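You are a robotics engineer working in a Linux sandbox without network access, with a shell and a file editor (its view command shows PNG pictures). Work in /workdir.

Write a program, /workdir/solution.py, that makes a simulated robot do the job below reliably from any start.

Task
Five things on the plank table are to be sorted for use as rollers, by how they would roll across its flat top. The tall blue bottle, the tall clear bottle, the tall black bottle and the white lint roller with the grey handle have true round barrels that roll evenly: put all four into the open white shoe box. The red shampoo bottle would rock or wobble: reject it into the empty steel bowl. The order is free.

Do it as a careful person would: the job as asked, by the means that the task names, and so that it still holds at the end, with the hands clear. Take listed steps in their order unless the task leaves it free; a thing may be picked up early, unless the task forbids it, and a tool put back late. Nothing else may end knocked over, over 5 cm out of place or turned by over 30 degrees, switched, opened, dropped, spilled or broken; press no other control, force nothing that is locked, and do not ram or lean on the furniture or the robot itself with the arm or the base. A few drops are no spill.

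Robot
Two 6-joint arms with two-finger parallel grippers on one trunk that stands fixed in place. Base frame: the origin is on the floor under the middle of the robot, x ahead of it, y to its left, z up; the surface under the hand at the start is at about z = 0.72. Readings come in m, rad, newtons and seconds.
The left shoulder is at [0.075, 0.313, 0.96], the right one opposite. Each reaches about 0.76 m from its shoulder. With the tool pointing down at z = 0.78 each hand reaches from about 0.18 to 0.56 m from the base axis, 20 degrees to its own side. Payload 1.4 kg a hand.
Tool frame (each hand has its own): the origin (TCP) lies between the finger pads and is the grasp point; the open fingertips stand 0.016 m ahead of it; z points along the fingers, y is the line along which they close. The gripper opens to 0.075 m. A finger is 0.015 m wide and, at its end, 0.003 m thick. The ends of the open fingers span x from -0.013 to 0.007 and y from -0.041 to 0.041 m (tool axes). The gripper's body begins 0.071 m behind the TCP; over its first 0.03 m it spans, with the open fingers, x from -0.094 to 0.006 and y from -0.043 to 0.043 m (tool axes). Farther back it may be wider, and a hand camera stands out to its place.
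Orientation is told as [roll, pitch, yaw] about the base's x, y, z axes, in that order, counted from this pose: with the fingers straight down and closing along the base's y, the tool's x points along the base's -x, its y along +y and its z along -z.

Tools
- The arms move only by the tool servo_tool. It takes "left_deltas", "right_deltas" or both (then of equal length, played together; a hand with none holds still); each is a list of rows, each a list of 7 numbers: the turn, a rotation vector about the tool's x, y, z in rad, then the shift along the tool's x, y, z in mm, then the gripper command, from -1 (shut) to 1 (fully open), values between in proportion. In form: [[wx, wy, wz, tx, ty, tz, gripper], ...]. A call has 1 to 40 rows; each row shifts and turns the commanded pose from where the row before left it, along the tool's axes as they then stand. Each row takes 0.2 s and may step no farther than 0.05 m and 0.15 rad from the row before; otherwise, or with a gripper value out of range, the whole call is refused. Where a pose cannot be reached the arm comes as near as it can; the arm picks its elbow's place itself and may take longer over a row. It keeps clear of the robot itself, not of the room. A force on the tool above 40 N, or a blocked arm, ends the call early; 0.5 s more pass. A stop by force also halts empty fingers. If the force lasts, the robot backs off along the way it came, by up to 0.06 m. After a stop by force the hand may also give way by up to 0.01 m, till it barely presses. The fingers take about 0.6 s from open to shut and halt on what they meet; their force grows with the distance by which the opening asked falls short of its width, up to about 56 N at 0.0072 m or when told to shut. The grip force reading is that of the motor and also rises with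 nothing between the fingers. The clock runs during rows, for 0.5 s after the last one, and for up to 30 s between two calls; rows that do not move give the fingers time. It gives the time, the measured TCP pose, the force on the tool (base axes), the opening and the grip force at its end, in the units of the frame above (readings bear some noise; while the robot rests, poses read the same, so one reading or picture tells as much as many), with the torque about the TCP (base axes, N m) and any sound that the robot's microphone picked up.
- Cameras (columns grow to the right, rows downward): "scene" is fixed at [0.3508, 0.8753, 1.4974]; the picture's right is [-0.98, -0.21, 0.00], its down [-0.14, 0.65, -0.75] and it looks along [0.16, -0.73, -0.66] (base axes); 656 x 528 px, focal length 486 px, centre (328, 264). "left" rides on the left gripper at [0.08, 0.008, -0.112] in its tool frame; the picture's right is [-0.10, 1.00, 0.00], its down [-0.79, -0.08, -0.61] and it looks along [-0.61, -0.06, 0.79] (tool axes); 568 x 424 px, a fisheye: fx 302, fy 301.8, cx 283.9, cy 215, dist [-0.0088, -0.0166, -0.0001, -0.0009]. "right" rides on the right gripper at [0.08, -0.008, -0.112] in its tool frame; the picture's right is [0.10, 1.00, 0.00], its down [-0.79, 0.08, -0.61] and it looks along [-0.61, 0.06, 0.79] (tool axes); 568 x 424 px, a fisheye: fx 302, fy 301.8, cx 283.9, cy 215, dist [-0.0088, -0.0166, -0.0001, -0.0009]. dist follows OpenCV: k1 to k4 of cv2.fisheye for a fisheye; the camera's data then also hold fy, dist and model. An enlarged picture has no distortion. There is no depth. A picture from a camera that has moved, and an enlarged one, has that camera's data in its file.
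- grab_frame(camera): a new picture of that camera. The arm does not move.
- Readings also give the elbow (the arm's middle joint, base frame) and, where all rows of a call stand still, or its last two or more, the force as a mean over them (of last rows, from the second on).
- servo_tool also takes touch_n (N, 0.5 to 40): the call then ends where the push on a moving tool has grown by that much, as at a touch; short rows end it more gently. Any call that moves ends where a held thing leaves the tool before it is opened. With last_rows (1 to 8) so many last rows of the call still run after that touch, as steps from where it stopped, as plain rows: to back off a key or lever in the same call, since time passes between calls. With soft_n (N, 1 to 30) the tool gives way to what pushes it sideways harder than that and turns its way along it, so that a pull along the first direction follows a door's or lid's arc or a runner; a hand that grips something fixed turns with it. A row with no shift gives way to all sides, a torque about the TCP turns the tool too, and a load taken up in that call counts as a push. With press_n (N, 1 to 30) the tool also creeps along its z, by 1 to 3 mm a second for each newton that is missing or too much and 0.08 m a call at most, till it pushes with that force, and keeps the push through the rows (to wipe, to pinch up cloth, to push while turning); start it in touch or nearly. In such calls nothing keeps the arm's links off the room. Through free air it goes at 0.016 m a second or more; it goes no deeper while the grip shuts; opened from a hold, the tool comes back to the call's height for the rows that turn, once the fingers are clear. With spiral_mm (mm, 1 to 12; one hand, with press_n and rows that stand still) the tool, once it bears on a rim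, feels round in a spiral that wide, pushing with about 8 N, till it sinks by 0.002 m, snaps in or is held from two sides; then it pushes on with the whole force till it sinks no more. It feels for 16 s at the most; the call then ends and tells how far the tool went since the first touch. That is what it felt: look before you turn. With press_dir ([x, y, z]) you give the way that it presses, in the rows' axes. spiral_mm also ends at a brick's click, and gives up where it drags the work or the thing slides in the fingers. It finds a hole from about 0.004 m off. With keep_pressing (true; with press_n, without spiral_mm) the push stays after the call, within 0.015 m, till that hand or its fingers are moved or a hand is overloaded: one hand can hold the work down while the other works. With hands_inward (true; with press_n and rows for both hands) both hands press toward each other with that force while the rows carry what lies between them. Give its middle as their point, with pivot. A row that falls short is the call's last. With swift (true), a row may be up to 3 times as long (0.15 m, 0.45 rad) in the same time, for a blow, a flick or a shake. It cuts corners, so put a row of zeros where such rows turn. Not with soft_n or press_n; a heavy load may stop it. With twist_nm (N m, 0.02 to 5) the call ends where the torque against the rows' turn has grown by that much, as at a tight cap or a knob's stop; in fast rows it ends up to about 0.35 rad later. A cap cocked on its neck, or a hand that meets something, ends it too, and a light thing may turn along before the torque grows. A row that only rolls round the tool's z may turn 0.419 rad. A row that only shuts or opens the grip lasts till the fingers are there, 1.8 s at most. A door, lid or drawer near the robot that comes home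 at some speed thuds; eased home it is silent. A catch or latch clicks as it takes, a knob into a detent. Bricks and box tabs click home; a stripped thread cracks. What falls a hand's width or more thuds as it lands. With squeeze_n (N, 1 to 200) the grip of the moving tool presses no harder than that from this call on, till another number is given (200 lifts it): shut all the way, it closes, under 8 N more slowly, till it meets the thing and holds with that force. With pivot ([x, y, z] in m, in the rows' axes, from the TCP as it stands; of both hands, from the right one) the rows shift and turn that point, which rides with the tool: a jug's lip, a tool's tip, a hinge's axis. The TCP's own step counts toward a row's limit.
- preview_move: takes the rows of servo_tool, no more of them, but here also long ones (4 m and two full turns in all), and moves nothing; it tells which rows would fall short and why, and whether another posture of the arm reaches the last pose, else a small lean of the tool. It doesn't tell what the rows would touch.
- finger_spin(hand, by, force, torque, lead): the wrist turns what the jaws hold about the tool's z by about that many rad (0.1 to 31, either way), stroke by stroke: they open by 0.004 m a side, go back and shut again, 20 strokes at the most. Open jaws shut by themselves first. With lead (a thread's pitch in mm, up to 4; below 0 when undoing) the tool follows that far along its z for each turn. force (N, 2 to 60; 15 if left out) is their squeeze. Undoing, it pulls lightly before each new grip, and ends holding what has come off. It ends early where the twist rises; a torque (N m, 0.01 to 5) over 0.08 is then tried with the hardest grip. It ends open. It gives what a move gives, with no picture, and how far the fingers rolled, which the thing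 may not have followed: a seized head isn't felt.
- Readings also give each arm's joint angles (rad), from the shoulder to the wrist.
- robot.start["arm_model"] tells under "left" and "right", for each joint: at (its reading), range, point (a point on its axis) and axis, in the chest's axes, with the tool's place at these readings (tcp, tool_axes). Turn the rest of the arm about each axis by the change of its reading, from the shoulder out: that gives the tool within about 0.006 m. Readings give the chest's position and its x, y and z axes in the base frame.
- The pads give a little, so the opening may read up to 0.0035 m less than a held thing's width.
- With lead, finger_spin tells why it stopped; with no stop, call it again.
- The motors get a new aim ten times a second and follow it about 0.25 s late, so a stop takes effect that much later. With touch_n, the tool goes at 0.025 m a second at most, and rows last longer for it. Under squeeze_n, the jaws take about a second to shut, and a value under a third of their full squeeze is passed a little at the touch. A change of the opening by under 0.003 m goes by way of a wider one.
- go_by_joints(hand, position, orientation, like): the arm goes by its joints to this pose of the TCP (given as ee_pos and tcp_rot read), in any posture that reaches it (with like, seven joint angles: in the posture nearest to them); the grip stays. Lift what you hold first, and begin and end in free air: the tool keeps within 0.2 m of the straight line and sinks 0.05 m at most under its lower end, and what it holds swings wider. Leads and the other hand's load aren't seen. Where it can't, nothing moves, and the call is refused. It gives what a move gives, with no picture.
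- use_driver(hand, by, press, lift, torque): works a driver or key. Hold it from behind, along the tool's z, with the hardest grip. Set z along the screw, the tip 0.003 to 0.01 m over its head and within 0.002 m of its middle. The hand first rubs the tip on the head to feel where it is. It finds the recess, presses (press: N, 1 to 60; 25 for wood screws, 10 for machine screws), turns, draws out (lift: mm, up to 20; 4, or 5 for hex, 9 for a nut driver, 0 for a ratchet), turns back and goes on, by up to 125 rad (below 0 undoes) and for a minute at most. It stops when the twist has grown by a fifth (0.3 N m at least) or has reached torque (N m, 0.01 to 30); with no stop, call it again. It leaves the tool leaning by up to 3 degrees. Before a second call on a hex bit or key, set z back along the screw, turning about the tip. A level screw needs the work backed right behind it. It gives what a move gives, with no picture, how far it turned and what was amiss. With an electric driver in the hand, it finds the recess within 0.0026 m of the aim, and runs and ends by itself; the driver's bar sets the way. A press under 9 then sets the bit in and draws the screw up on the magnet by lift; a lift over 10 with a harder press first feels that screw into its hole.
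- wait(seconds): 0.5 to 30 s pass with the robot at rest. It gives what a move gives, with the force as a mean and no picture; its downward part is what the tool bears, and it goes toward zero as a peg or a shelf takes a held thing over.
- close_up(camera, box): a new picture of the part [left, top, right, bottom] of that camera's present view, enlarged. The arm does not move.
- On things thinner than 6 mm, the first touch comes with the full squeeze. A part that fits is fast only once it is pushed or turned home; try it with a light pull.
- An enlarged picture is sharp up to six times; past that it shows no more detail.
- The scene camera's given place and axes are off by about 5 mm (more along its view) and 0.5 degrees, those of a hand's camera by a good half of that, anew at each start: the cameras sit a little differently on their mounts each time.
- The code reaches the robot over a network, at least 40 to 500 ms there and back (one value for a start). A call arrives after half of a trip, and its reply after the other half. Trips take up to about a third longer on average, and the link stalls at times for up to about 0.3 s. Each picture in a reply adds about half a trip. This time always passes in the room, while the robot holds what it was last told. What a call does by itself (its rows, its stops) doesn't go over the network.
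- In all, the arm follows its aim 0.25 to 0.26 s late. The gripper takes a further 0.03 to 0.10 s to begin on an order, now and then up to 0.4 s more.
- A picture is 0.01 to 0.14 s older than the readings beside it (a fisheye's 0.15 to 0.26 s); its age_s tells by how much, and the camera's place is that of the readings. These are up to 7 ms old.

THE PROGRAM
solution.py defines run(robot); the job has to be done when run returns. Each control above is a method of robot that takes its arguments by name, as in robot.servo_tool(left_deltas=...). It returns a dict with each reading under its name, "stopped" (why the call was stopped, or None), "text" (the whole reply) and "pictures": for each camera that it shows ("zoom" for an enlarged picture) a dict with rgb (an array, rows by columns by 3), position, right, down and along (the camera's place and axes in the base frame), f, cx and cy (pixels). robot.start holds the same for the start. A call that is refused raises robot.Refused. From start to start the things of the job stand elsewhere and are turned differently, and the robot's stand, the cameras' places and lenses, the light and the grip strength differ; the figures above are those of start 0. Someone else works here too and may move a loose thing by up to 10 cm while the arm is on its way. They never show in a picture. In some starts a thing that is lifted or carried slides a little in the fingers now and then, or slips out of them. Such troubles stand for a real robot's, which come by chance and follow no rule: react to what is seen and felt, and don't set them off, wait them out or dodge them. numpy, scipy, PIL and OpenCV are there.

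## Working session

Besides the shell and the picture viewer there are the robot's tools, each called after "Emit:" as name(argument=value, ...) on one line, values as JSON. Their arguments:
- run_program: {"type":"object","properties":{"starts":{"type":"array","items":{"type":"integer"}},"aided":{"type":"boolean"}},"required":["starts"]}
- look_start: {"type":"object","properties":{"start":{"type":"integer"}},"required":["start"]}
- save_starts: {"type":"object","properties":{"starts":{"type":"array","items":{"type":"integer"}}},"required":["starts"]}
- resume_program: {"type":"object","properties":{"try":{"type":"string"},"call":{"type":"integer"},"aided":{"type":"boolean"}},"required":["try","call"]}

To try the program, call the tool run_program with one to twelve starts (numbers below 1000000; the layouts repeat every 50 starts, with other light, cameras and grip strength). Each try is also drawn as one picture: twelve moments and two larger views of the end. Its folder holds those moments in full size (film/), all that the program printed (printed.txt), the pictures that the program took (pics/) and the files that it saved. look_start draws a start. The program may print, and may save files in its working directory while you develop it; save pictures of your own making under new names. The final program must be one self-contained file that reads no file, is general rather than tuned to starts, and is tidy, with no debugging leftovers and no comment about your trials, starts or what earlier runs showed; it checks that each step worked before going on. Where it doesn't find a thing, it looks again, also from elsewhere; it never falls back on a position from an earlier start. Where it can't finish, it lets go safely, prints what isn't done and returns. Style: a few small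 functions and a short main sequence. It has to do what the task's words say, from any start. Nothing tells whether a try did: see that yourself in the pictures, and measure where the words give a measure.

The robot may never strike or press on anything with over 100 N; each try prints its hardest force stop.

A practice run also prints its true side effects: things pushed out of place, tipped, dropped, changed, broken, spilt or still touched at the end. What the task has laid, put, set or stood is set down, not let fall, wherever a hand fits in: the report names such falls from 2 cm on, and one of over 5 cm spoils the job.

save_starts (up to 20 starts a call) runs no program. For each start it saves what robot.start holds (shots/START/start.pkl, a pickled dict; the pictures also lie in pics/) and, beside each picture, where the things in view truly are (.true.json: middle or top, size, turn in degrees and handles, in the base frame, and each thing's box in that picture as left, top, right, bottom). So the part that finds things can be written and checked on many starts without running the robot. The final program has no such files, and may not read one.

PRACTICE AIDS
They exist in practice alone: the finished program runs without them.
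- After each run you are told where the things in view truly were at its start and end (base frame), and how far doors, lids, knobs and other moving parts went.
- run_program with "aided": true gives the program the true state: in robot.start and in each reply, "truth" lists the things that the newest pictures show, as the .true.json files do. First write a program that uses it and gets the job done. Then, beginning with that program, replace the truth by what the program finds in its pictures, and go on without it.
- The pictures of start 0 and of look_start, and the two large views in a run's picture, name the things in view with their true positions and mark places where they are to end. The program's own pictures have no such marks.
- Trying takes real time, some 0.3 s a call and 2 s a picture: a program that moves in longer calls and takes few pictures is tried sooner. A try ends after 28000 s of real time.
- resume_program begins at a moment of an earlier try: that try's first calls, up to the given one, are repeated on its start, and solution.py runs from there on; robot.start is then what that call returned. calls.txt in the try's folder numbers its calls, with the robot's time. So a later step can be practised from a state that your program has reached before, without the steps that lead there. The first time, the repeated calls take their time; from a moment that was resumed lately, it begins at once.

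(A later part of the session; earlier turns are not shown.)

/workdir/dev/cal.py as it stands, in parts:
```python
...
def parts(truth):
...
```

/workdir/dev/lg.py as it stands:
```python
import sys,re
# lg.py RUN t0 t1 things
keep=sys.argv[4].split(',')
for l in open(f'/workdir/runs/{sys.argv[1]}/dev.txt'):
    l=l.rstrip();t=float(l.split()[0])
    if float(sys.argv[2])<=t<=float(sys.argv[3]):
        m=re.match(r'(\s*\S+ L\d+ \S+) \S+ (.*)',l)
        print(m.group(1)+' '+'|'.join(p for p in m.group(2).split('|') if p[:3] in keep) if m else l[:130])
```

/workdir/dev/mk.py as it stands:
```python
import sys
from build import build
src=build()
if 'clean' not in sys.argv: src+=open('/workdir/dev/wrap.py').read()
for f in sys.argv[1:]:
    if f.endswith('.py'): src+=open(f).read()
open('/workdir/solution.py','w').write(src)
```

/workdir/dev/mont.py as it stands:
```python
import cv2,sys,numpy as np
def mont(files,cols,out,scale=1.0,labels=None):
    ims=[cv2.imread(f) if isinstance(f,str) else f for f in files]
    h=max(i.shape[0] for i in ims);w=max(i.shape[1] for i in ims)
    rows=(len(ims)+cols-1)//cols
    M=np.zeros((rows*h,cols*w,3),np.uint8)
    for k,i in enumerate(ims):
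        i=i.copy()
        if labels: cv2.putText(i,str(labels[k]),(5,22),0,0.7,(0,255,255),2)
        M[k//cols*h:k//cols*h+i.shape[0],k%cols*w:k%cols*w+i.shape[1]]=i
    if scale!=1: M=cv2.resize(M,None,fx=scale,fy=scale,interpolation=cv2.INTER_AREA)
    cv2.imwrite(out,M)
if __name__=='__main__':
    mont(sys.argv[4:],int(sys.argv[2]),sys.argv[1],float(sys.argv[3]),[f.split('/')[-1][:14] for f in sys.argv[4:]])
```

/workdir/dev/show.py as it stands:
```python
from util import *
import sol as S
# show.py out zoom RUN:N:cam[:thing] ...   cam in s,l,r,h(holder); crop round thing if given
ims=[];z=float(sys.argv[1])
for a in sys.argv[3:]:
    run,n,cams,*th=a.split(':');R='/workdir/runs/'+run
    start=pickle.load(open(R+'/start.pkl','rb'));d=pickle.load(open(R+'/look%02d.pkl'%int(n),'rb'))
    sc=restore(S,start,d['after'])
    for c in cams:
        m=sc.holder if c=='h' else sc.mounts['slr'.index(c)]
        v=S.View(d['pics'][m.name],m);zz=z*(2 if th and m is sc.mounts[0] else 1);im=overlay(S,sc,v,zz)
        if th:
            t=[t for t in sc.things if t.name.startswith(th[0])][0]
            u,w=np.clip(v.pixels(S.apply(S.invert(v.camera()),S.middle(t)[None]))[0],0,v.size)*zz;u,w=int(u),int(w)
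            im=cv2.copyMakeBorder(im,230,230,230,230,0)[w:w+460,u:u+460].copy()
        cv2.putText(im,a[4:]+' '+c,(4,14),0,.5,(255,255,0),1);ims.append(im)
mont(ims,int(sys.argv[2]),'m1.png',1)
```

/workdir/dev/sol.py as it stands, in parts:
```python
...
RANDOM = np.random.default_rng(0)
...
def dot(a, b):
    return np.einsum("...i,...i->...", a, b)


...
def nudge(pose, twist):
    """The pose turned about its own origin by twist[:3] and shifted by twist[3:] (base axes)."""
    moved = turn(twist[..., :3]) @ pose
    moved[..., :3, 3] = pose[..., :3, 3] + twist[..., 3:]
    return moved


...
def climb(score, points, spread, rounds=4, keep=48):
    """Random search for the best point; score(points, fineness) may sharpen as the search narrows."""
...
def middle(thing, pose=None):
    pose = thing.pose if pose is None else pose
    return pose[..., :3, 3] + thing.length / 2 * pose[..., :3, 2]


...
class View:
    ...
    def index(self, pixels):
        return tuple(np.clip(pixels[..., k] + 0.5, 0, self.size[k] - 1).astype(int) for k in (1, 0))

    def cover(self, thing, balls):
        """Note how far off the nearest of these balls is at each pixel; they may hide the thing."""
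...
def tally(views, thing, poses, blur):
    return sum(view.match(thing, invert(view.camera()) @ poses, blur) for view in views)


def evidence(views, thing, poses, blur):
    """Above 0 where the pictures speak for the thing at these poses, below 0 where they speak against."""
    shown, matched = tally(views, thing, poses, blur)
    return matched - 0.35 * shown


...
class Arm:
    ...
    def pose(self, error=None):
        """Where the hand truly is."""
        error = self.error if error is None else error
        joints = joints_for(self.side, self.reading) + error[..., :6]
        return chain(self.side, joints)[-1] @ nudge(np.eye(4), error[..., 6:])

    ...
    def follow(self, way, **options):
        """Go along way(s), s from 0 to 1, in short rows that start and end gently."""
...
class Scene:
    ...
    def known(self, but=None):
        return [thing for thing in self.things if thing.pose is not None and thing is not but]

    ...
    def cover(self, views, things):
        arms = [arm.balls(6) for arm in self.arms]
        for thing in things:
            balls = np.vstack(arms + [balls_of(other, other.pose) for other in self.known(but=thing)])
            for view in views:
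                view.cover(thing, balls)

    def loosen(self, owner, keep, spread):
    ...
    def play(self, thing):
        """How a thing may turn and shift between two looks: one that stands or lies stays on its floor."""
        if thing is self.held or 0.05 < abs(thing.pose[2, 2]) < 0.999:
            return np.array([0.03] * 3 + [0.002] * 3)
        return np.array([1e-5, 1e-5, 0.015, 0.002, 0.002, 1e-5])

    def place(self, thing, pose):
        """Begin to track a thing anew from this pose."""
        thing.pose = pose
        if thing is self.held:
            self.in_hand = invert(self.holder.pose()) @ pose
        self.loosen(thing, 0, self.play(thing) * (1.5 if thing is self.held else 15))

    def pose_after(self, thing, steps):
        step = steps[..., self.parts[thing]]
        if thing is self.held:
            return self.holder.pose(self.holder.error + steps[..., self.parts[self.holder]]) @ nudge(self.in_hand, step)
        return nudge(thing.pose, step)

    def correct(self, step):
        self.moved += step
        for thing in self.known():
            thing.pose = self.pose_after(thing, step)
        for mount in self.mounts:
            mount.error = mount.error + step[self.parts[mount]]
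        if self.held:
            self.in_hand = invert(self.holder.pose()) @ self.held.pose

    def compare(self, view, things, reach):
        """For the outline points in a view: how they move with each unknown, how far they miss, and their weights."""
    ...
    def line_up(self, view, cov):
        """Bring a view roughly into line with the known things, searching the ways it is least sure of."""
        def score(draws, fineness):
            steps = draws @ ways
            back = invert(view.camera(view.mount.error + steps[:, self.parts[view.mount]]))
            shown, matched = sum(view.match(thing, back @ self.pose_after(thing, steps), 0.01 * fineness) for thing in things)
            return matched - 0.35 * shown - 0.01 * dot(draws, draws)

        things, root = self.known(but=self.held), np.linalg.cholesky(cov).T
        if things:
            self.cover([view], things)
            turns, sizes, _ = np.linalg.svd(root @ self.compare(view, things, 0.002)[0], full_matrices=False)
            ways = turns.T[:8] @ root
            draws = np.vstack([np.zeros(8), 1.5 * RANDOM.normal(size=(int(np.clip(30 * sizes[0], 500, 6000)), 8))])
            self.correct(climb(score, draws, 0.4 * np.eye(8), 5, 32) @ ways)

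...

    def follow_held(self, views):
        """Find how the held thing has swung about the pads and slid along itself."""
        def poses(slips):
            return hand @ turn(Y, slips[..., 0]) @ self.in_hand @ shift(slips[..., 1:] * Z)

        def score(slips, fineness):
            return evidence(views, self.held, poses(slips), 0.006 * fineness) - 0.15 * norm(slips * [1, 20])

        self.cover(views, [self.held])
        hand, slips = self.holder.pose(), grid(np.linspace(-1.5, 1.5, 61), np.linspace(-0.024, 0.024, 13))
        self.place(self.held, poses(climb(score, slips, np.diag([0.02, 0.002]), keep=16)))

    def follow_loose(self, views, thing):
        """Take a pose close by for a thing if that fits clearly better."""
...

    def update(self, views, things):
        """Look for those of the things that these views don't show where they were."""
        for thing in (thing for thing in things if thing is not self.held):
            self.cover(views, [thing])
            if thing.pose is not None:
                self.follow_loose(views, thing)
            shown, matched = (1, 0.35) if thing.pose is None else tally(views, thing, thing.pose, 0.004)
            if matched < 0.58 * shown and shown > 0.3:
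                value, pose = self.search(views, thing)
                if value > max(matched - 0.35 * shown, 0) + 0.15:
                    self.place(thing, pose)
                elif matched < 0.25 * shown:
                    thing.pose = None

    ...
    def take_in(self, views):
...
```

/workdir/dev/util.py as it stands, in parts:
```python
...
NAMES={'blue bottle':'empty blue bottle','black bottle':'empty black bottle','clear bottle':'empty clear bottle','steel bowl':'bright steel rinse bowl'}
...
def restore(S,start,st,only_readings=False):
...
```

View /workdir/dev/m1.png

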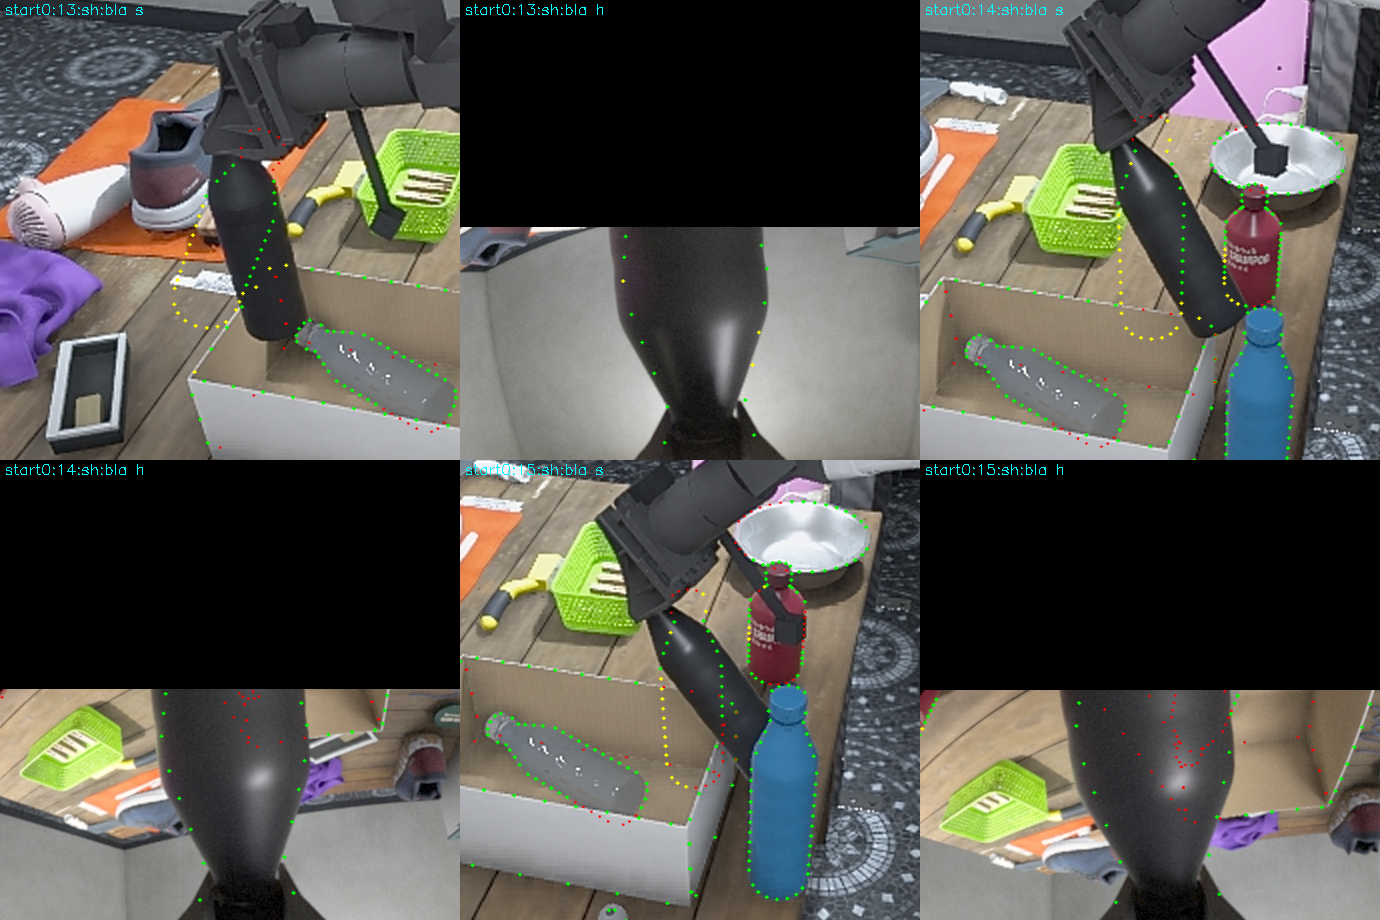

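```bash
cd /workdir/dev; grep  "MOVE\|RELEASE\|SETBACK\|set_do" ../runs/010_start27/dev.txt | cut -c1-100; python3 - <<'E'
import pickle,numpy as np
for run in ('010_start27','010_start0'):
  C=pickle.load(open(f'/workdir/runs/{run}/calls.pkl','rb'))
  for i,c in enumerate(C):
    if c[3] or (i and C[i-1][3]) or (i+1<len(C) and C[i+1][3]) or (i>1 and C[i-2][3]): print(c[0],c[1][0],c[2],c[3],(np.array(c[4])*1000).round().astype(int),c[5],c[6],(c[7] or '')[11:17])
    if c[0]>(400 if run[-1]=='7' else 110): break
print(C[20][8])
E
```

```text
  6.7 MOVE red shampoo bottle right merit 24 h 0.138 gamma 40 
 76.5 L05 set_do 2s blu 0,-3,1 1.8/95|red 0,-2,2 2.2/65|ste 0,-3,0 1.9/94|sho -1,-3,0 1.2/90|bla 0,-
 85.3 RELEASE red shampoo bottle at [ 595. -263.  725.] tilt 1.0 w 0.0284
 93.1 MOVE clear bottle left merit 21 h 0.187 gamma 25 
150.4 L12 set_do 5s blu -2,-1,1 1.8/92|red -3,-3,0 1.8/52|ste -3,-1,0 1.7/94|sho -3,-1,0 1.0/90|bla 
161.0 RELEASE clear bottle at [669.  93. 721.] tilt 0.3 w 0.0304
169.6 MOVE black bottle left merit 14 h 0.207 gamma 10 
221.4 L18 set_do 2s blu -5,0,1 1.3/84|red -5,-1,0 2.5/63|ste -4,0,0 2.3/90|sho -4,0,0 1.1/90|bla -3,
229.5 RELEASE black bottle at [690. 200. 725.] tilt 1.0 w 0.0304
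238.9 MOVE blue bottle left merit 8 h 0.227 gamma 10 
292.7 L24 set_do 5s blu -1,1,4 1.0/86|red -4,-2,0 1.8/54|ste -4,0,0 1.7/94|sho -4,-1,0 1.1/87|bla -3
304.4 RELEASE blue bottle at [729.  83. 725.] tilt 0.6 w 0.0304
314.2 MOVE lint roller left merit 23 h 0.175 gamma 10 
362.5 SETBACK stopped in row 1 (left hand): the held thing left the tool; the commanded pose is now 
362.5 SETBACK the left hand has lost its load
369.0 MOVE lint roller left merit 23 h 0.175 gamma 10 
432.7 L35 set_do 6s blu -5,-2,0 1.1/94|red -5,-1,0 1.8/56|ste -5,0,0 1.7/96|sho -5,0,0 1.1/88|bla -4
444.1 RELEASE lint roller at [665. 293. 719.] tilt 0.1 w 0.029
70.3 r 28 None [ 577 -260  935] 0.0284 [4.8, 0.0, -2.0] 
76.5 r 12 20 [ 593 -258  917] 0.0284 [-0.3, 0.2, -1.1] 
82.9 r 13 20 [ 593 -259  880] 0.0284 [-1.7, 0.3, -1.5] 
85.3 r 8 20 [ 596 -258  866] 0.0284 [-1.6, -0.4, 0.9] 
86.7 r 2 None [ 600 -257  870] 0.0644 [-1.3, 0.3, -0.4] 
88.4 r 5 None [ 552 -256  912] 0.0644 [4.4, 0.4, 0.0] 
135.6 l 36 None [ 664   98 1076] 0.0304 [-6.9, 2.8, -2.6] 
143.6 l 9 20 [ 667   96 1052] 0.0304 [-11.9, 5.1, -5.6] 
150.4 l 30 20 [669  93 970] 0.0304 [-0.7, 1.0, 2.8] 
158.9 l 11 20 [668  94 939] 0.0304 [-2.0, 1.0, 1.3] 
161.0 l 7 20 [668  94 921] 0.0304 [-0.1, -0.5, 1.5] 
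162.3 l 2 None [668  94 922] 0.0663 [1.2, -0.4, 1.1] 
164.1 l 5 None [605 106 935] 0.0663 [4.7, -2.3, -1.9] 
206.5 l 30 None [ 684  196 1097] 0.0304 [-8.7, -0.4, -4.7] 
214.6 l 9 20 [ 686  200 1070] 0.0304 [3.1, -0.1, 1.2] 
221.4 l 30 20 [685 202 987] 0.0304 [-0.2, 0.4, 1.2] 
227.4 l 11 20 [686 203 955] 0.0304 [0.6, 0.5, 1.9] 
229.5 l 7 20 [686 202 942] 0.0304 [1.6, -0.5, 2.2] 
230.8 l 2 None [686 202 939] 0.0663 [1.3, 0.1, 1.5] 
232.6 l 5 None [641 254 934] 0.0663 [5.5, 0.8, 0.0] 
279.2 l 35 None [ 724   88 1116] 0.0304 [-9.5, 2.4, -3.6] 
287.0 l 9 20 [ 726   81 1078] 0.0304 [10.4, -2.7, 2.5] 
292.7 l 25 20 [ 724   83 1008] 0.0304 [3.9, -1.3, 0.7] 
301.3 l 11 20 [724  83 986] 0.0304 [-4.0, 2.0, -0.5] 
304.4 l 11 20 [726  83 962] 0.0304 [-8.8, 2.5, 1.7] 
306.1 l 2 None [726  82 963] 0.0663 [0.9, 0.2, 0.1] 
307.9 l 5 None [663 108 954] 0.0663 [4.5, -1.3, 0.2] 
75.2 l 4 None [ 730  186 1070] 0.0304 [-6.6, 0.7, -2.3] 
80.5 l 8 20 [ 737  188 1052] 0.0304 [-7.8, 0.6, -2.2] 
87.5 l 31 20 [739 187 962] 0.0304 [-1.0, -0.2, 1.8] 
92.5 l 6 20 [730 188 934] 0.0304 [5.2, -1.6, -0.8] 
93.8 l 2 None [730 189 934] 0.0665 [-0.4, -0.3, -0.8] 
95.5 l 5 None [669 205 958] 0.0665 [4.5, -1.2, -0.3] 
t: 118.8
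left_ee_pos: [0.4599, 0.0761, 0.9479]
left_tcp_rot: [0.042, -1.419, -0.508]
left_wrist_force: [0.1, 0.3, 1.6]
left_moment: [0.1, 0.01, -0.02]
left_gripper_width: 0.0661
left_grasp_force: 0.1
left_joint angles: [0.534, 0.169, 0.0, 2.51, -0.956, 1.639, 0.003]
left_elbow: [0.116, 0.267, 1.2199]
right_ee_pos: [0.3016, -0.2804, 1.099]
right_tcp_rot: [0.002, -0.4, 0.245]
right_wrist_force: [0.0, 0.3, -0.4]
right_moment: [0.0, -0.02, -0.05]
right_gripper_width: 0.0749
right_grasp_force: 0.1
right_joint angles: [0.061, -0.199, 0.0, 1.52, 1.428, 1.497, -0.169]
right_elbow: [0.0281, -0.302, 1.219]
left joints allow a turn about the tool's z of: [1.92, -1.92]
chest position: [-0.0, -0.0, 0.9598]
chest axes: [[1.0, 0.0, 0.0], [0.0, 1.0, 0.0], [0.0, 0.0, 1.0]]
```

```bash
cd /workdir/runs/010_start27; ls | grep -v look | head -20; ls film; tail -30 printed.txt | cut -c1-400; ls ../*.png | tail -3
```

```text
calls.pkl
calls.txt
dev.txt
film
film.png
pics
printed.txt
solution.py
start.pkl
00_0s.png
01_54s.png
02_77s.png
03_107s.png
04_136s.png
05_180s.png
06_239s.png
07_293s.png
08_347s.png
09_381s.png
10_418s.png
11_455s.png
stopped in row 1 (left hand): the held thing left the tool; the commanded pose is now the measured one
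the left hand has lost its load
All five things are sorted.ls: cannot access '../*.png': No such file or directory
```

View /workdir/runs/010_start27/film.png

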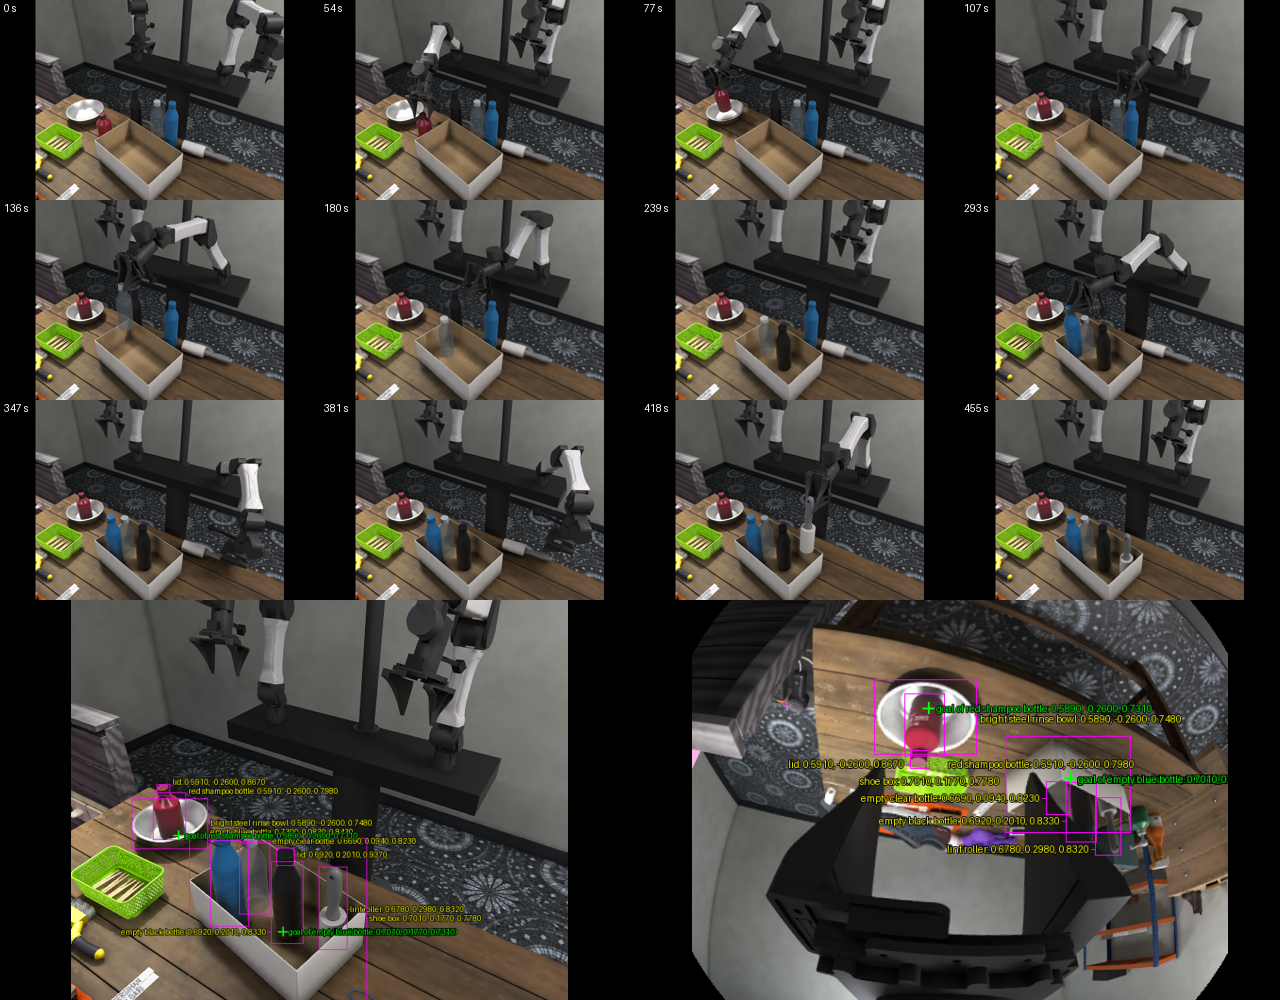

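```bash
cd /workdir/dev; mkdir -p old2; cp p?.py old2/; python3 - <<'E'
s=open('p2.py').read()
s=s.replace('''        if thing is self.held or 0.05 < abs(thing.pose[2, 2]) < 0.999:
            return np.array([0.03] * 3 + [0.002] * 3)
''','''        if thing is self.held:
            return np.array([0.008, 0.012, 0.008, 0.001, 0.0006, 0.001])
        if 0.05 < abs(thing.pose[2, 2]) < 0.999:
            return np.array([0.03] * 3 + [0.002] * 3)
''')
s=s.replace('(1.5 if thing is self.held else 15)','(3 if thing is self.held else 15)')
s=s.replace('''        step = steps[..., self.parts[thing]]
        if thing is self.held:
            return self.holder.pose(self.holder.error + steps[..., self.parts[self.holder]]) @ nudge(self.in_hand, step)
        return nudge(thing.pose, step)
''','''        """A thing's pose with the unknowns changed by these steps; a held one turns about the pads."""
        step = steps[..., self.parts[thing]]
        if thing is self.held:
            hand = self.holder.pose(self.holder.error + steps[..., self.parts[self.holder]])
            return hand @ nudge(np.eye(4), step) @ self.in_hand
        return nudge(thing.pose, step)
''')
s=s.replace('things, root = self.known(but=self.held), np.linalg','things, root = self.known(), np.linalg')
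a=s.index('    def follow_held');b=s.index('    def update')
s=s[:a]+'''    def follow(self, views, thing):
        """Take a pose close by for a thing if that fits clearly better; a held one swings and slides between the pads."""
        def poses(draws):
            return self.pose_after(thing, draws * spread @ np.eye(len(self.cov))[self.parts[thing]])

        def score(draws, fineness):
            return evidence(views, thing, poses(draws), 0.006 * fineness) - 0.02 * dot(draws, draws)

        spread = self.play(thing) * ([4, 25, 4, 6, 2, 6] if thing is self.held else 7)
        best = climb(score, RANDOM.normal(size=(2000 if thing is self.held else 400, 6)), 0.25 * np.eye(6), 3, 16)
        if score(best, 0.5) > score(0 * best, 0.5) + (0.15 if thing is self.held else 0.08):
            self.place(thing, poses(best))

'''+s[b:]
s=s.replace('''        for thing in (thing for thing in things if thing is not self.held):
            self.cover(views, [thing])
            if thing.pose is not None:
                self.follow_loose(views, thing)
''','''        for thing in things:
            self.cover(views, [thing])
            if thing.pose is not None:
                self.follow(views, thing)
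''')
s=s.replace("if matched < 0.58 * shown and shown > 0.3:","if matched < 0.58 * shown and shown > 0.3 and thing is not self.held:")
s=s.replace('''        if self.held:
            self.follow_held([view for view in views if view.mount is self.holder])
        elif len(self.known()) < 4:
''','''        self.correct(0 * self.moved)
        if len(self.known()) < 4 and not self.held:
''')
open('p2.py','w').write(s)
E
python3 mk.py
cat > t20.py <<'E'
from util import *
import sol as S,glob,copy
for R in sorted(glob.glob('/workdir/runs/%s'%sys.argv[1])):
    start=pickle.load(open(R+'/start.pkl','rb'));last=None;print(R[-11:],end='')
    for f in sorted(glob.glob(R+'/look*.pkl'),key=lambda f:int(f.split('look')[1][:-4]))[:int(sys.argv[2])]:
        d=pickle.load(open(f,'rb'))
        if not d['before']['held']: last=None;continue
        if last!=d['before']['held']:
            last=d['before']['held'];sc=restore(S,start,d['before']);t=sc.held;sc.place(t,sc.holder.pose()@sc.in_hand);n=0
            print('\n  ',t.name[:3],f.split('look')[1][:-4],end=': ')
        n+=1
        if n>7: continue
        for m in sc.mounts[1:]:
            for k in('reading','width'): setattr(m,k,d['before']['mounts'][m.name][k])
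        sc.take_in([S.View(d['pics'][m.name],m) for m in sc.mounts])
        o=d['truth'].get(NAMES.get(t.name,t.name))
        if not o: continue
        g=np.median([S.middle(u)-d['truth'][NAMES.get(u.name,u.name)]['centre'] for u in sc.known(but=t) if NAMES.get(u.name,u.name) in d['truth']],0)
        sc.cover(sc.views,[t]);sh,m=S.tally(sc.views,t,t.pose,.003)
        print('%d,%d,%d'%tuple(((S.middle(t)-o['centre']-g*[1,1,0])*1000).round()),'(%d%% %.0f°)'%(100*m/sh,np.degrees(np.arccos(t.pose[2,2]))),end=' ',flush=True)
    print()
E
export OMP_NUM_THREADS=1; (python3 t20.py '010_start[08]' 50 > o1.txt 2>&1 &  python3 t20.py '010_start[12]*' 45 > o2.txt 2>&1; wait); cat o1.txt o2.txt
```

```text
/010_start0
   cle 04: 0,0,1 (77% 1°) -1,1,2 (59% 7°) 0,1,2 (70% 10°) 
   bla 11: -1,0,1 (92% 2°) -1,1,2 (78% 2°) -1,1,2 (78% 2°) 1,0,2 (81% 31°) 2,0,1 (77% 41°) 
   red 21: 1,-1,3 (81% 5°) 2,-2,2 (77% 4°) 2,0,3 (77% 9°) 
   blu 29: -2,0,2 (92% 1°) -2,2,1 (84% 0°) -3,1,2 (84% 1°) -3,4,3 (84% 1°) -2,3,1 (91% 1°) 
/010_start8
   red 03: 3,1,2 (80% 5°) 7,2,2 (76% 3°) 7,2,2 (77% 5°) 
   cle 10: -3,-4,2 (77% 3°) 0,-2,-8 (68% 1°) -5,0,-10 (62% 0°) -2,-2,-4 (79% 2°) 0,-2,-4 (78% 1°) -4,-2,-7 (72% 1°) -2,-2,-2 (81% 1°) 
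   bla 23: -1,-6,1 (78% 2°) -3,-3,-3 (72% 5°) -5,-2,1 (72% 4°) -3,-3,0 (80% 4°) 1,-2,0 (70% 11°) 44,0,41 (38% 15°) 8,1,-5 (71% 39°) 
   blu 42: -5,-3,4 (84% 3°) 0,-1,0 (88% 1°) -1,-2,5 (89% 3°) 
010_start11
   red 04: 1,1,2 (83% 4°) 3,0,2 (83% 2°) 3,0,3 (81% 6°) 
   cle 11: -1,0,1 (70% 2°) 1,-1,1 (61% 1°) 0,-1,1 (62% 1°) 0,0,2 (62% 4°) 0,1,1 (65% 0°) 0,-1,2 (62% 4°) 0,0,2 (59% 4°) 
   cle 30: -1,0,1 (69% 2°) 3,0,1 (66% 3°) 1,0,2 (66% 1°) 
   bla 38: 0,-1,1 (82% 2°) 3,1,0 (82% 4°) 1,0,-2 (84% 21°) 6,0,-1 (69% 24°) 5,0,0 (80% 24°) 3,0,0 (82% 24°) 3,-1,0 (83% 24°) 
/010_start2
   red 04: 1,0,1 (77% 7°) 2,-2,0 (77% 24°) 2,-4,0 (65% 30°) 
   cle 10: -1,-1,1 (75% 2°) 2,1,1 (81% 1°) 1,0,2 (72% 2°) 
   bla 16: 0,0,1 (81% 2°) 1,1,0 (73% 2°) -1,0,2 (73% 6°) 
   blu 23: -2,-1,2 (86% 2°) -2,0,1 (90% 1°) -2,1,0 (90% 1°) -1,1,1 (91% 3°) -2,0,-1 (88% 2°) 
   lin 34: 0,0,-2 (48% 88°) -2,1,0 (64% 87°) -2,0,0 (59% 87°) -2,0,-1 (60% 87°) -2,1,0 (60% 89°) -2,1,-1 (60% 89°) -2,0,-1 (60% 88°) 
010_start25
   red 04: 0,0,2 (81% 5°) -1,0,3 (81% 10°) -2,0,3 (76% 8°) 
   cle 10: -2,0,1 (74% 2°) -3,-2,0 (72% 1°) -3,-1,0 (73% 8°) 
   bla 16: -1,0,1 (80% 2°) 0,-2,2 (72% 9°) 0,-1,2 (71% 13°) 1,0,1 (77% 33°) 0,0,1 (70% 28°) 0,0,1 (74% 28°) 1,0,1 (75% 28°) 
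   blu 33: 2,1,2 (90% 3°) 0,-1,0 (88% 3°) 0,0,0 (88% 8°) 
010_start27
   red 03: 2,1,2 (74% 6°) 1,0,2 (74% 7°) 0,1,2 (72% 4°) 
   cle 10: 0,0,1 (69% 1°) -1,-1,-1 (72% 1°) 0,0,-1 (70% 0°) 
   bla 16: 1,-1,3 (78% 3°) 2,1,2 (82% 2°) 1,1,4 (82% 1°) 
   blu 22: 0,0,1 (89% 1°) 1,0,1 (89% 1°) 1,1,2 (86% 1°) 
   lin 29: -1,-1,10 (62% 80°) 
   lin 33: 0,-1,0 (73% 90°) -4,-2,-6 (73% 1°) -4,-1,-5 (59% 1°) 
```

```bash
cd /workdir/dev; python3 lg.py 010_start8 0 420 sho,cle,bla,red | cut -c1-150; python3 show.py 0.7 3 010_start8:11:slr 010_start8:12:slr
```

```text
  7.1 L00 survey red -2,0,1 2.5/82|sho -2,-1,0 1.1/84|bla -2,0,1 2.1/82|cle -5,0,1 2.2/81
  7.1 MOVE red shampoo bottle right merit 24 h 0.138 gamma 55
 38.3 L01 take red 6,3,1 2.5/78|sho 3,2,0 1.1/75|bla 5,2,1 1.8/75|cle 3,1,1 2.0/79
 48.2 L02 reach_ red 9,4,1 2.1/74|sho 6,2,0 1.0/78|bla 8,3,1 1.9/72|cle 5,2,1 2.0/75
 48.2 GRASP off [ 2.  2. -2.] rot 5
 54.5 L03 put red 10,4,1 2.1/81|sho 7,2,0 0.9/80|bla 9,3,1 2.0/72|cle 6,3,1 2.0/79
 65.8 L04 put red 13,4,1 2.3/74|sho 6,2,0 1.2/82|bla 8,3,1 1.1/80|cle 6,2,1 1.4/81
 73.6 L05 set_do red 13,4,1 2.3/70|sho 6,2,0 1.1/82|bla 8,3,1 1.1/80|cle 5,2,1 1.4/81
 81.7 RELEASE red shampoo bottle at [ 621. -294.  726.] tilt 1.3 w 0.0281
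 89.7 L06 survey red 12,5,0 2.5/57|sho 7,2,0 1.1/81|bla 9,2,1 2.0/79|cle 6,2,1 2.2/81
 89.7 MOVE clear bottle left merit 19 h 0.187 gamma 10
 98.7 L07 take red 7,10,0 2.2/64|sho 3,8,0 1.1/79|bla 1,4,1 2.1/77|cle 0,6,1 1.7/82
110.6 L08 reach_ red 5,12,0 2.0/64|sho 0,10,0 1.0/82|bla -2,6,1 2.0/75|cle -2,8,1 1.4/82
119.8 L09 reach_ red 4,13,0 2.0/65|sho -1,11,0 1.0/81|bla -3,7,1 2.1/75|cle -4,9,1 1.4/83
119.8 GRASP off [0.3 0.  1.6] rot 11
128.5 L10 put red 5,13,0 2.0/65|sho -1,11,0 1.0/81|bla -4,8,1 2.0/78|cle -6,9,2 1.6/76
142.0 L11 put red 5,13,0 1.7/59|sho -3,11,0 0.9/77|bla -3,8,1 1.3/73|cle -2,11,-6 1.2/70
156.9 L12 set_do red -4,10,0 1.5/60|sho -2,11,0 1.0/70|bla -2,8,1 1.3/77|cle -6,12,-8 1.0/62
156.9 SETBACK the red shampoo bottle is not where it was
167.4 L13 put red 1,12,0 1.6/61|sho -2,12,0 0.9/74|bla -1,9,1 1.2/77|cle -4,11,-2 1.2/80
172.4 L14 put red 3,12,0 1.6/57|sho -2,11,0 0.9/76|bla -1,9,1 1.3/73|cle 0,11,-2 1.2/75
186.2 L15 set_do red 29,17,1 1.6/58|sho -2,11,0 0.9/74|bla -1,9,1 1.3/75|cle -7,11,-7 1.0/73
186.2 SETBACK the red shampoo bottle is not where it was
196.5 L16 put red 30,16,1 1.6/58|sho -2,11,0 0.9/77|bla 0,10,1 1.2/76|cle -4,10,-1 1.2/81
201.3 L17 put red 25,16,5 1.6/62|sho -2,11,0 0.9/77|bla 0,10,1 1.2/74|cle -1,10,0 1.2/81
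211.2 L18 set_do red 26,15,5 1.6/63|sho -2,11,0 0.9/76|bla 0,10,1 1.3/75|cle -5,10,-2 1.1/74
220.3 RELEASE clear bottle at [696. 102. 721.] tilt 0.2 w 0.0303
231.9 L19 survey red 4,13,0 2.5/56|sho 0,12,0 1.3/80|bla 0,10,1 2.1/75|cle -1,11,0 1.2/73
231.9 MOVE black bottle left merit 14 h 0.207 gamma 10
241.1 L20 take red 1,13,0 2.4/64|sho -3,11,0 1.1/80|bla -4,6,1 1.8/71|cle -3,12,0 1.1/82
253.1 L21 reach_ red 0,12,0 2.4/64|sho -4,12,0 1.0/77|bla -5,6,1 1.5/71|cle -4,13,0 1.0/84
262.4 L22 reach_ red 0,13,0 2.4/66|sho -5,12,0 1.0/78|bla -6,6,1 1.6/71|cle -5,13,0 1.0/83
262.4 GRASP off [ 0.1 -1.6 -0. ] rot 19
271.3 L23 put red 0,13,0 2.4/64|sho -5,12,0 1.0/79|bla -5,5,3 1.5/59|cle -5,12,0 1.0/76
284.5 L24 put red 0,13,0 1.7/58|sho -5,12,0 1.0/77|bla -8,10,-9 1.5/59|cle -5,11,0 0.6/86
302.0 L25 set_do red -9,9,1 1.6/61|sho -5,13,0 0.9/77|bla -11,11,-4 1.2/67|cle -8,11,0 0.9/76
302.0 SETBACK the red shampoo bottle is not where it was
312.8 L26 put red -2,11,0 1.5/60|sho -6,12,0 0.9/78|bla -5,11,-7 1.6/60|cle -8,11,0 0.6/86
319.8 L27 put red -2,12,0 1.6/58|sho -5,12,0 1.0/76|bla 11,12,-7 1.4/54|cle -8,11,0 0.6/87
326.4 L28 set_do red 4,13,-1 1.7/53|sho -4,12,0 1.1/78|bla 53,17,30 2.1/28|cle -4,11,0 1.2/80
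326.4 SETBACK the red shampoo bottle is not where it was
331.2 REACH left hand out of reach, approached as far as the arm can: row 1 (row 1: the arm is stretched; short by 0.006 m and 0.0
331.2 STOP stopped in row 2 (left hand): the force on the tool passed its limit at 40 N (the readings are from after the stop); th
331.2 SETBACK stopped in row 2 (left hand): the force on the tool passed its limit at 40 N (the readings are from after the stop);
331.2 L29 put red 0,11,0 1.6/61|sho -3,11,0 1.1/82|bla 17,14,-12 1.5/44|cle -2,11,0 1.3/83
331.2 SETBACK there is no room for the black bottle
331.2 L30 put red 0,11,0 1.6/60|sho -3,11,0 1.1/80|bla 10,12,-11 1.5/45|cle -1,11,0 1.2/81
331.2 SETBACK there is no room for the black bottle
331.2 L31 put red 1,11,0 1.6/58|sho -3,11,0 1.1/75|bla 12,12,-10 1.5/45|cle -1,11,0 1.2/82
354.6 L32 put red 2,11,0 2.5/55|sho -5,10,0 1.0/75|bla 24,-5,-11 1.6/25|cle -2,11,0 1.2/81
365.0 L33 set_do red 3,11,0 2.5/56|sho -5,10,0 1.1/72|bla 31,-12,11 1.9/18|cle -2,9,0 1.2/68
365.0 L34 set_do red 4,11,0 2.5/56|sho -5,9,0 1.1/70|bla 27,-10,14 1.9/18|cle -3,9,0 1.2/71
380.5 STOP stopped in row 3 (left hand): the force on the tool passed its limit at 40 N (the readings are from after the stop); th
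380.5 L35 set_do red 3,11,0 2.5/56|sho -5,10,0 1.1/78|bla 20,-5,-14 1.6/16|cle -4,9,0 1.2/70
380.5 RELEASE black bottle at [471.  69. 711.] tilt 2.9 w 0.0303
398.2 L36 survey red 0,11,1 2.5/55|sho -5,11,0 1.4/78|bla ---|cle -4,10,0 1.3/80
413.0 L37 survey red 1,11,1 2.5/59|sho -4,11,0 1.7/79|bla ---|cle -4,10,0 2.0/84
```

View /workdir/dev/m1.png

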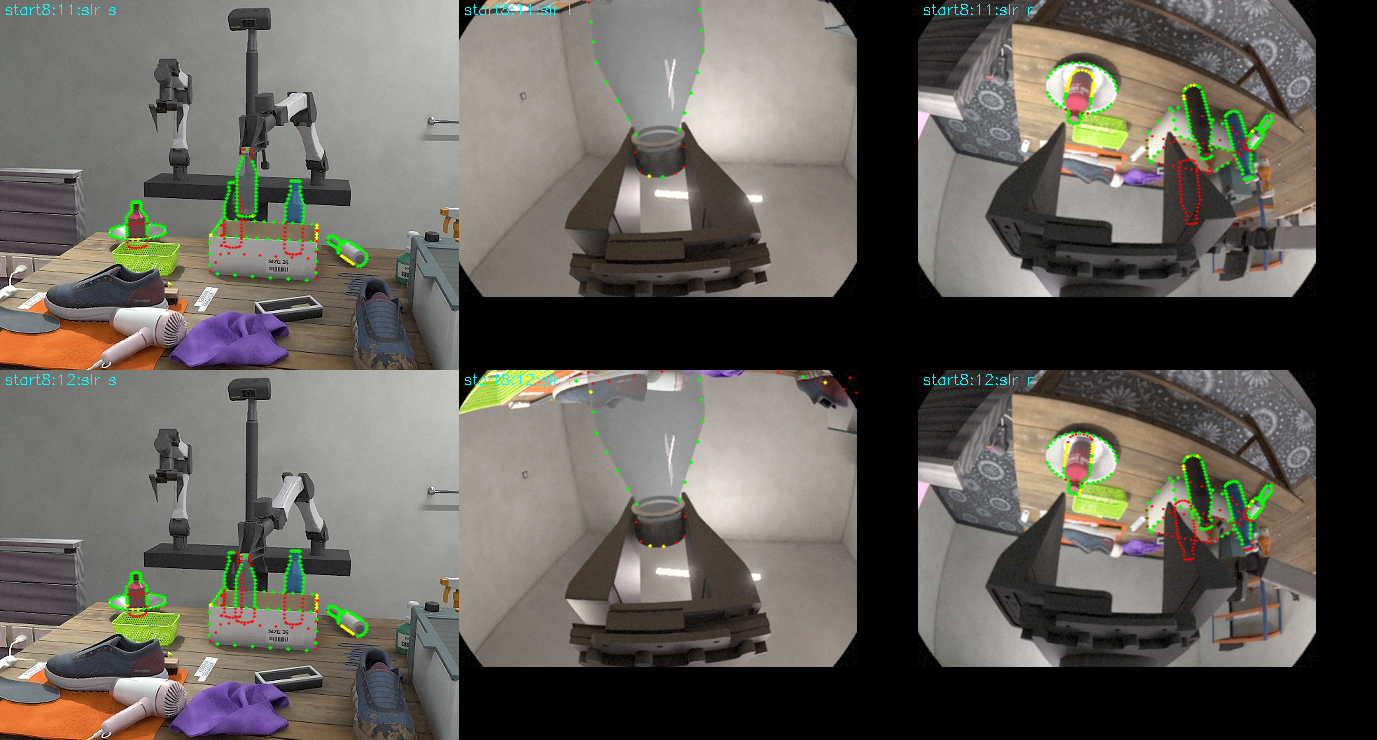

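```bash
cd /workdir/dev; python3 show.py 3.5 3 010_start8:11:r:red 010_start27:12:r:red 010_start27:18:r:red 010_start0:30:r:red 010_start25:12:r:red 010_start2:12:r:red; python3 - <<'E'
from util import *
import sol as S
for run,n in (('010_start8',11),('010_start27',12),('010_start0',30),('010_start25',12),('010_start2',12),('010_start11',12)):
    R='/workdir/runs/'+run;start=pickle.load(open(R+'/start.pkl','rb'));d=pickle.load(open(R+'/look%02d.pkl'%n,'rb'));sc=restore(S,start,d['after'])
    vs=[S.View(d['pics'][m.name],m) for m in sc.mounts];sc.cover(vs,[sc.shampoo])
    print(run,[S.tally([v],sc.shampoo,sc.shampoo.pose,.004).round(2) for v in vs])
E
```

```text
010_start8 [array([0.69, 0.52]), array([0., 0.]), array([1.  , 0.42])]
010_start27 [array([0.82, 0.54]), array([0., 0.]), array([1.  , 0.41])]
010_start0 [array([0.42, 0.09]), array([0., 0.]), array([0.87, 0.67])]
010_start25 [array([0.69, 0.53]), array([0.76, 0.45]), array([0., 0.])]
010_start2 [array([0.69, 0.39]), array([0., 0.]), array([0.8 , 0.47])]
010_start11 [array([0.69, 0.56]), array([0.78, 0.51]), array([0., 0.])]
```

View /workdir/dev/m1.png

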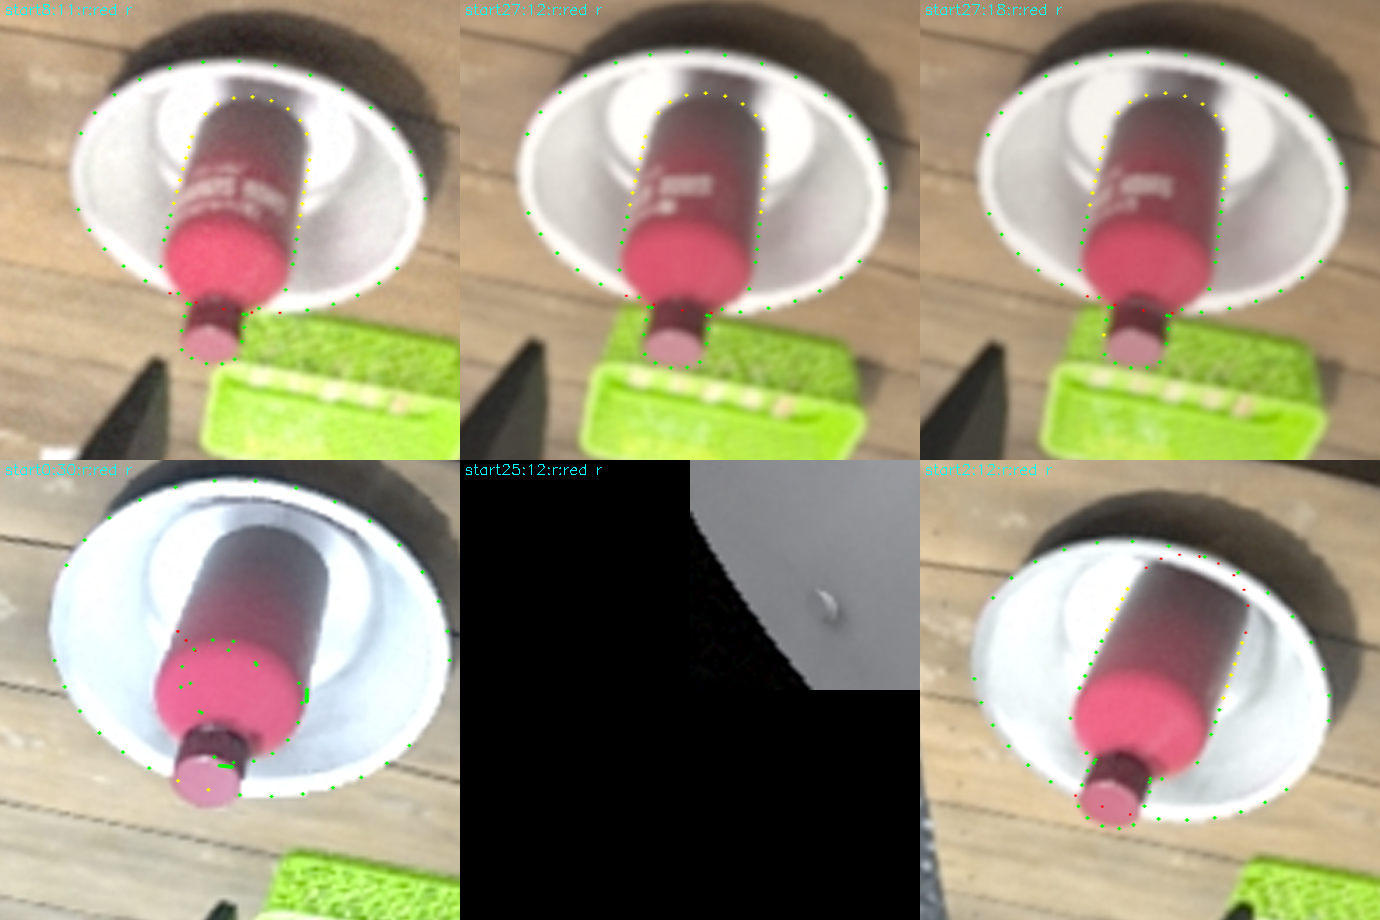

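```bash
cd /workdir; awk '{print substr($0,1,90)}' runs/010_start27/calls.txt | grep -n " 1[45][0-9]\.[0-9]" | head -20; cat > solution.py <<'E'
import numpy as np
from scipy.spatial.transform import Rotation
def run(robot):
    r=robot.servo_tool(left_deltas=[[0,0,0,0,0,0,-1]])
    def R(r): return Rotation.from_euler("xyz", r["left_tcp_rot"]).as_matrix() @ np.diag([-1, 1, -1])
    def say(t,r): print(t,r['t'],(np.array(r['left_ee_pos'])*1000).round(1),r['left_tcp_rot'],r['left_wrist_force'],r['stopped'])
    say('start',r)
    down=R(r).T@[0,0,-1.]
    def go(mm,n=3,**k): return robot.servo_tool(left_deltas=[[0,0,0,*(down*mm/n),-1]]*n+[[0,0,0,0,0,0,-1]],**k)
    for i in range(8): r=go(8);say('step',r)
    r=go(-60,8);say('up',r)
    r=go(25,6);say('down',r)
    for i in range(2):
        r=robot.servo_tool(left_deltas=[[0,0,0,0,0,0,-1]]*15,press_n=2,press_dir=list(down));say('press',r);print(r['text'][-500:] if i==0 else '')
    r=go(0);say('rest',r)
    r=robot.servo_tool(left_deltas=[[0,0,0,0,0,0,0.8]]*2);say('open',r)
    r=go(-30,6);say('up30',r)
E
```

```text
63:63 143.6 s servo_tool
64:64 150.4 s servo_tool
65:65 150.6 s grab_frame
66:66 151.1 s grab_frame
67:67 151.6 s grab_frame
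68:68 158.9 s servo_tool
```

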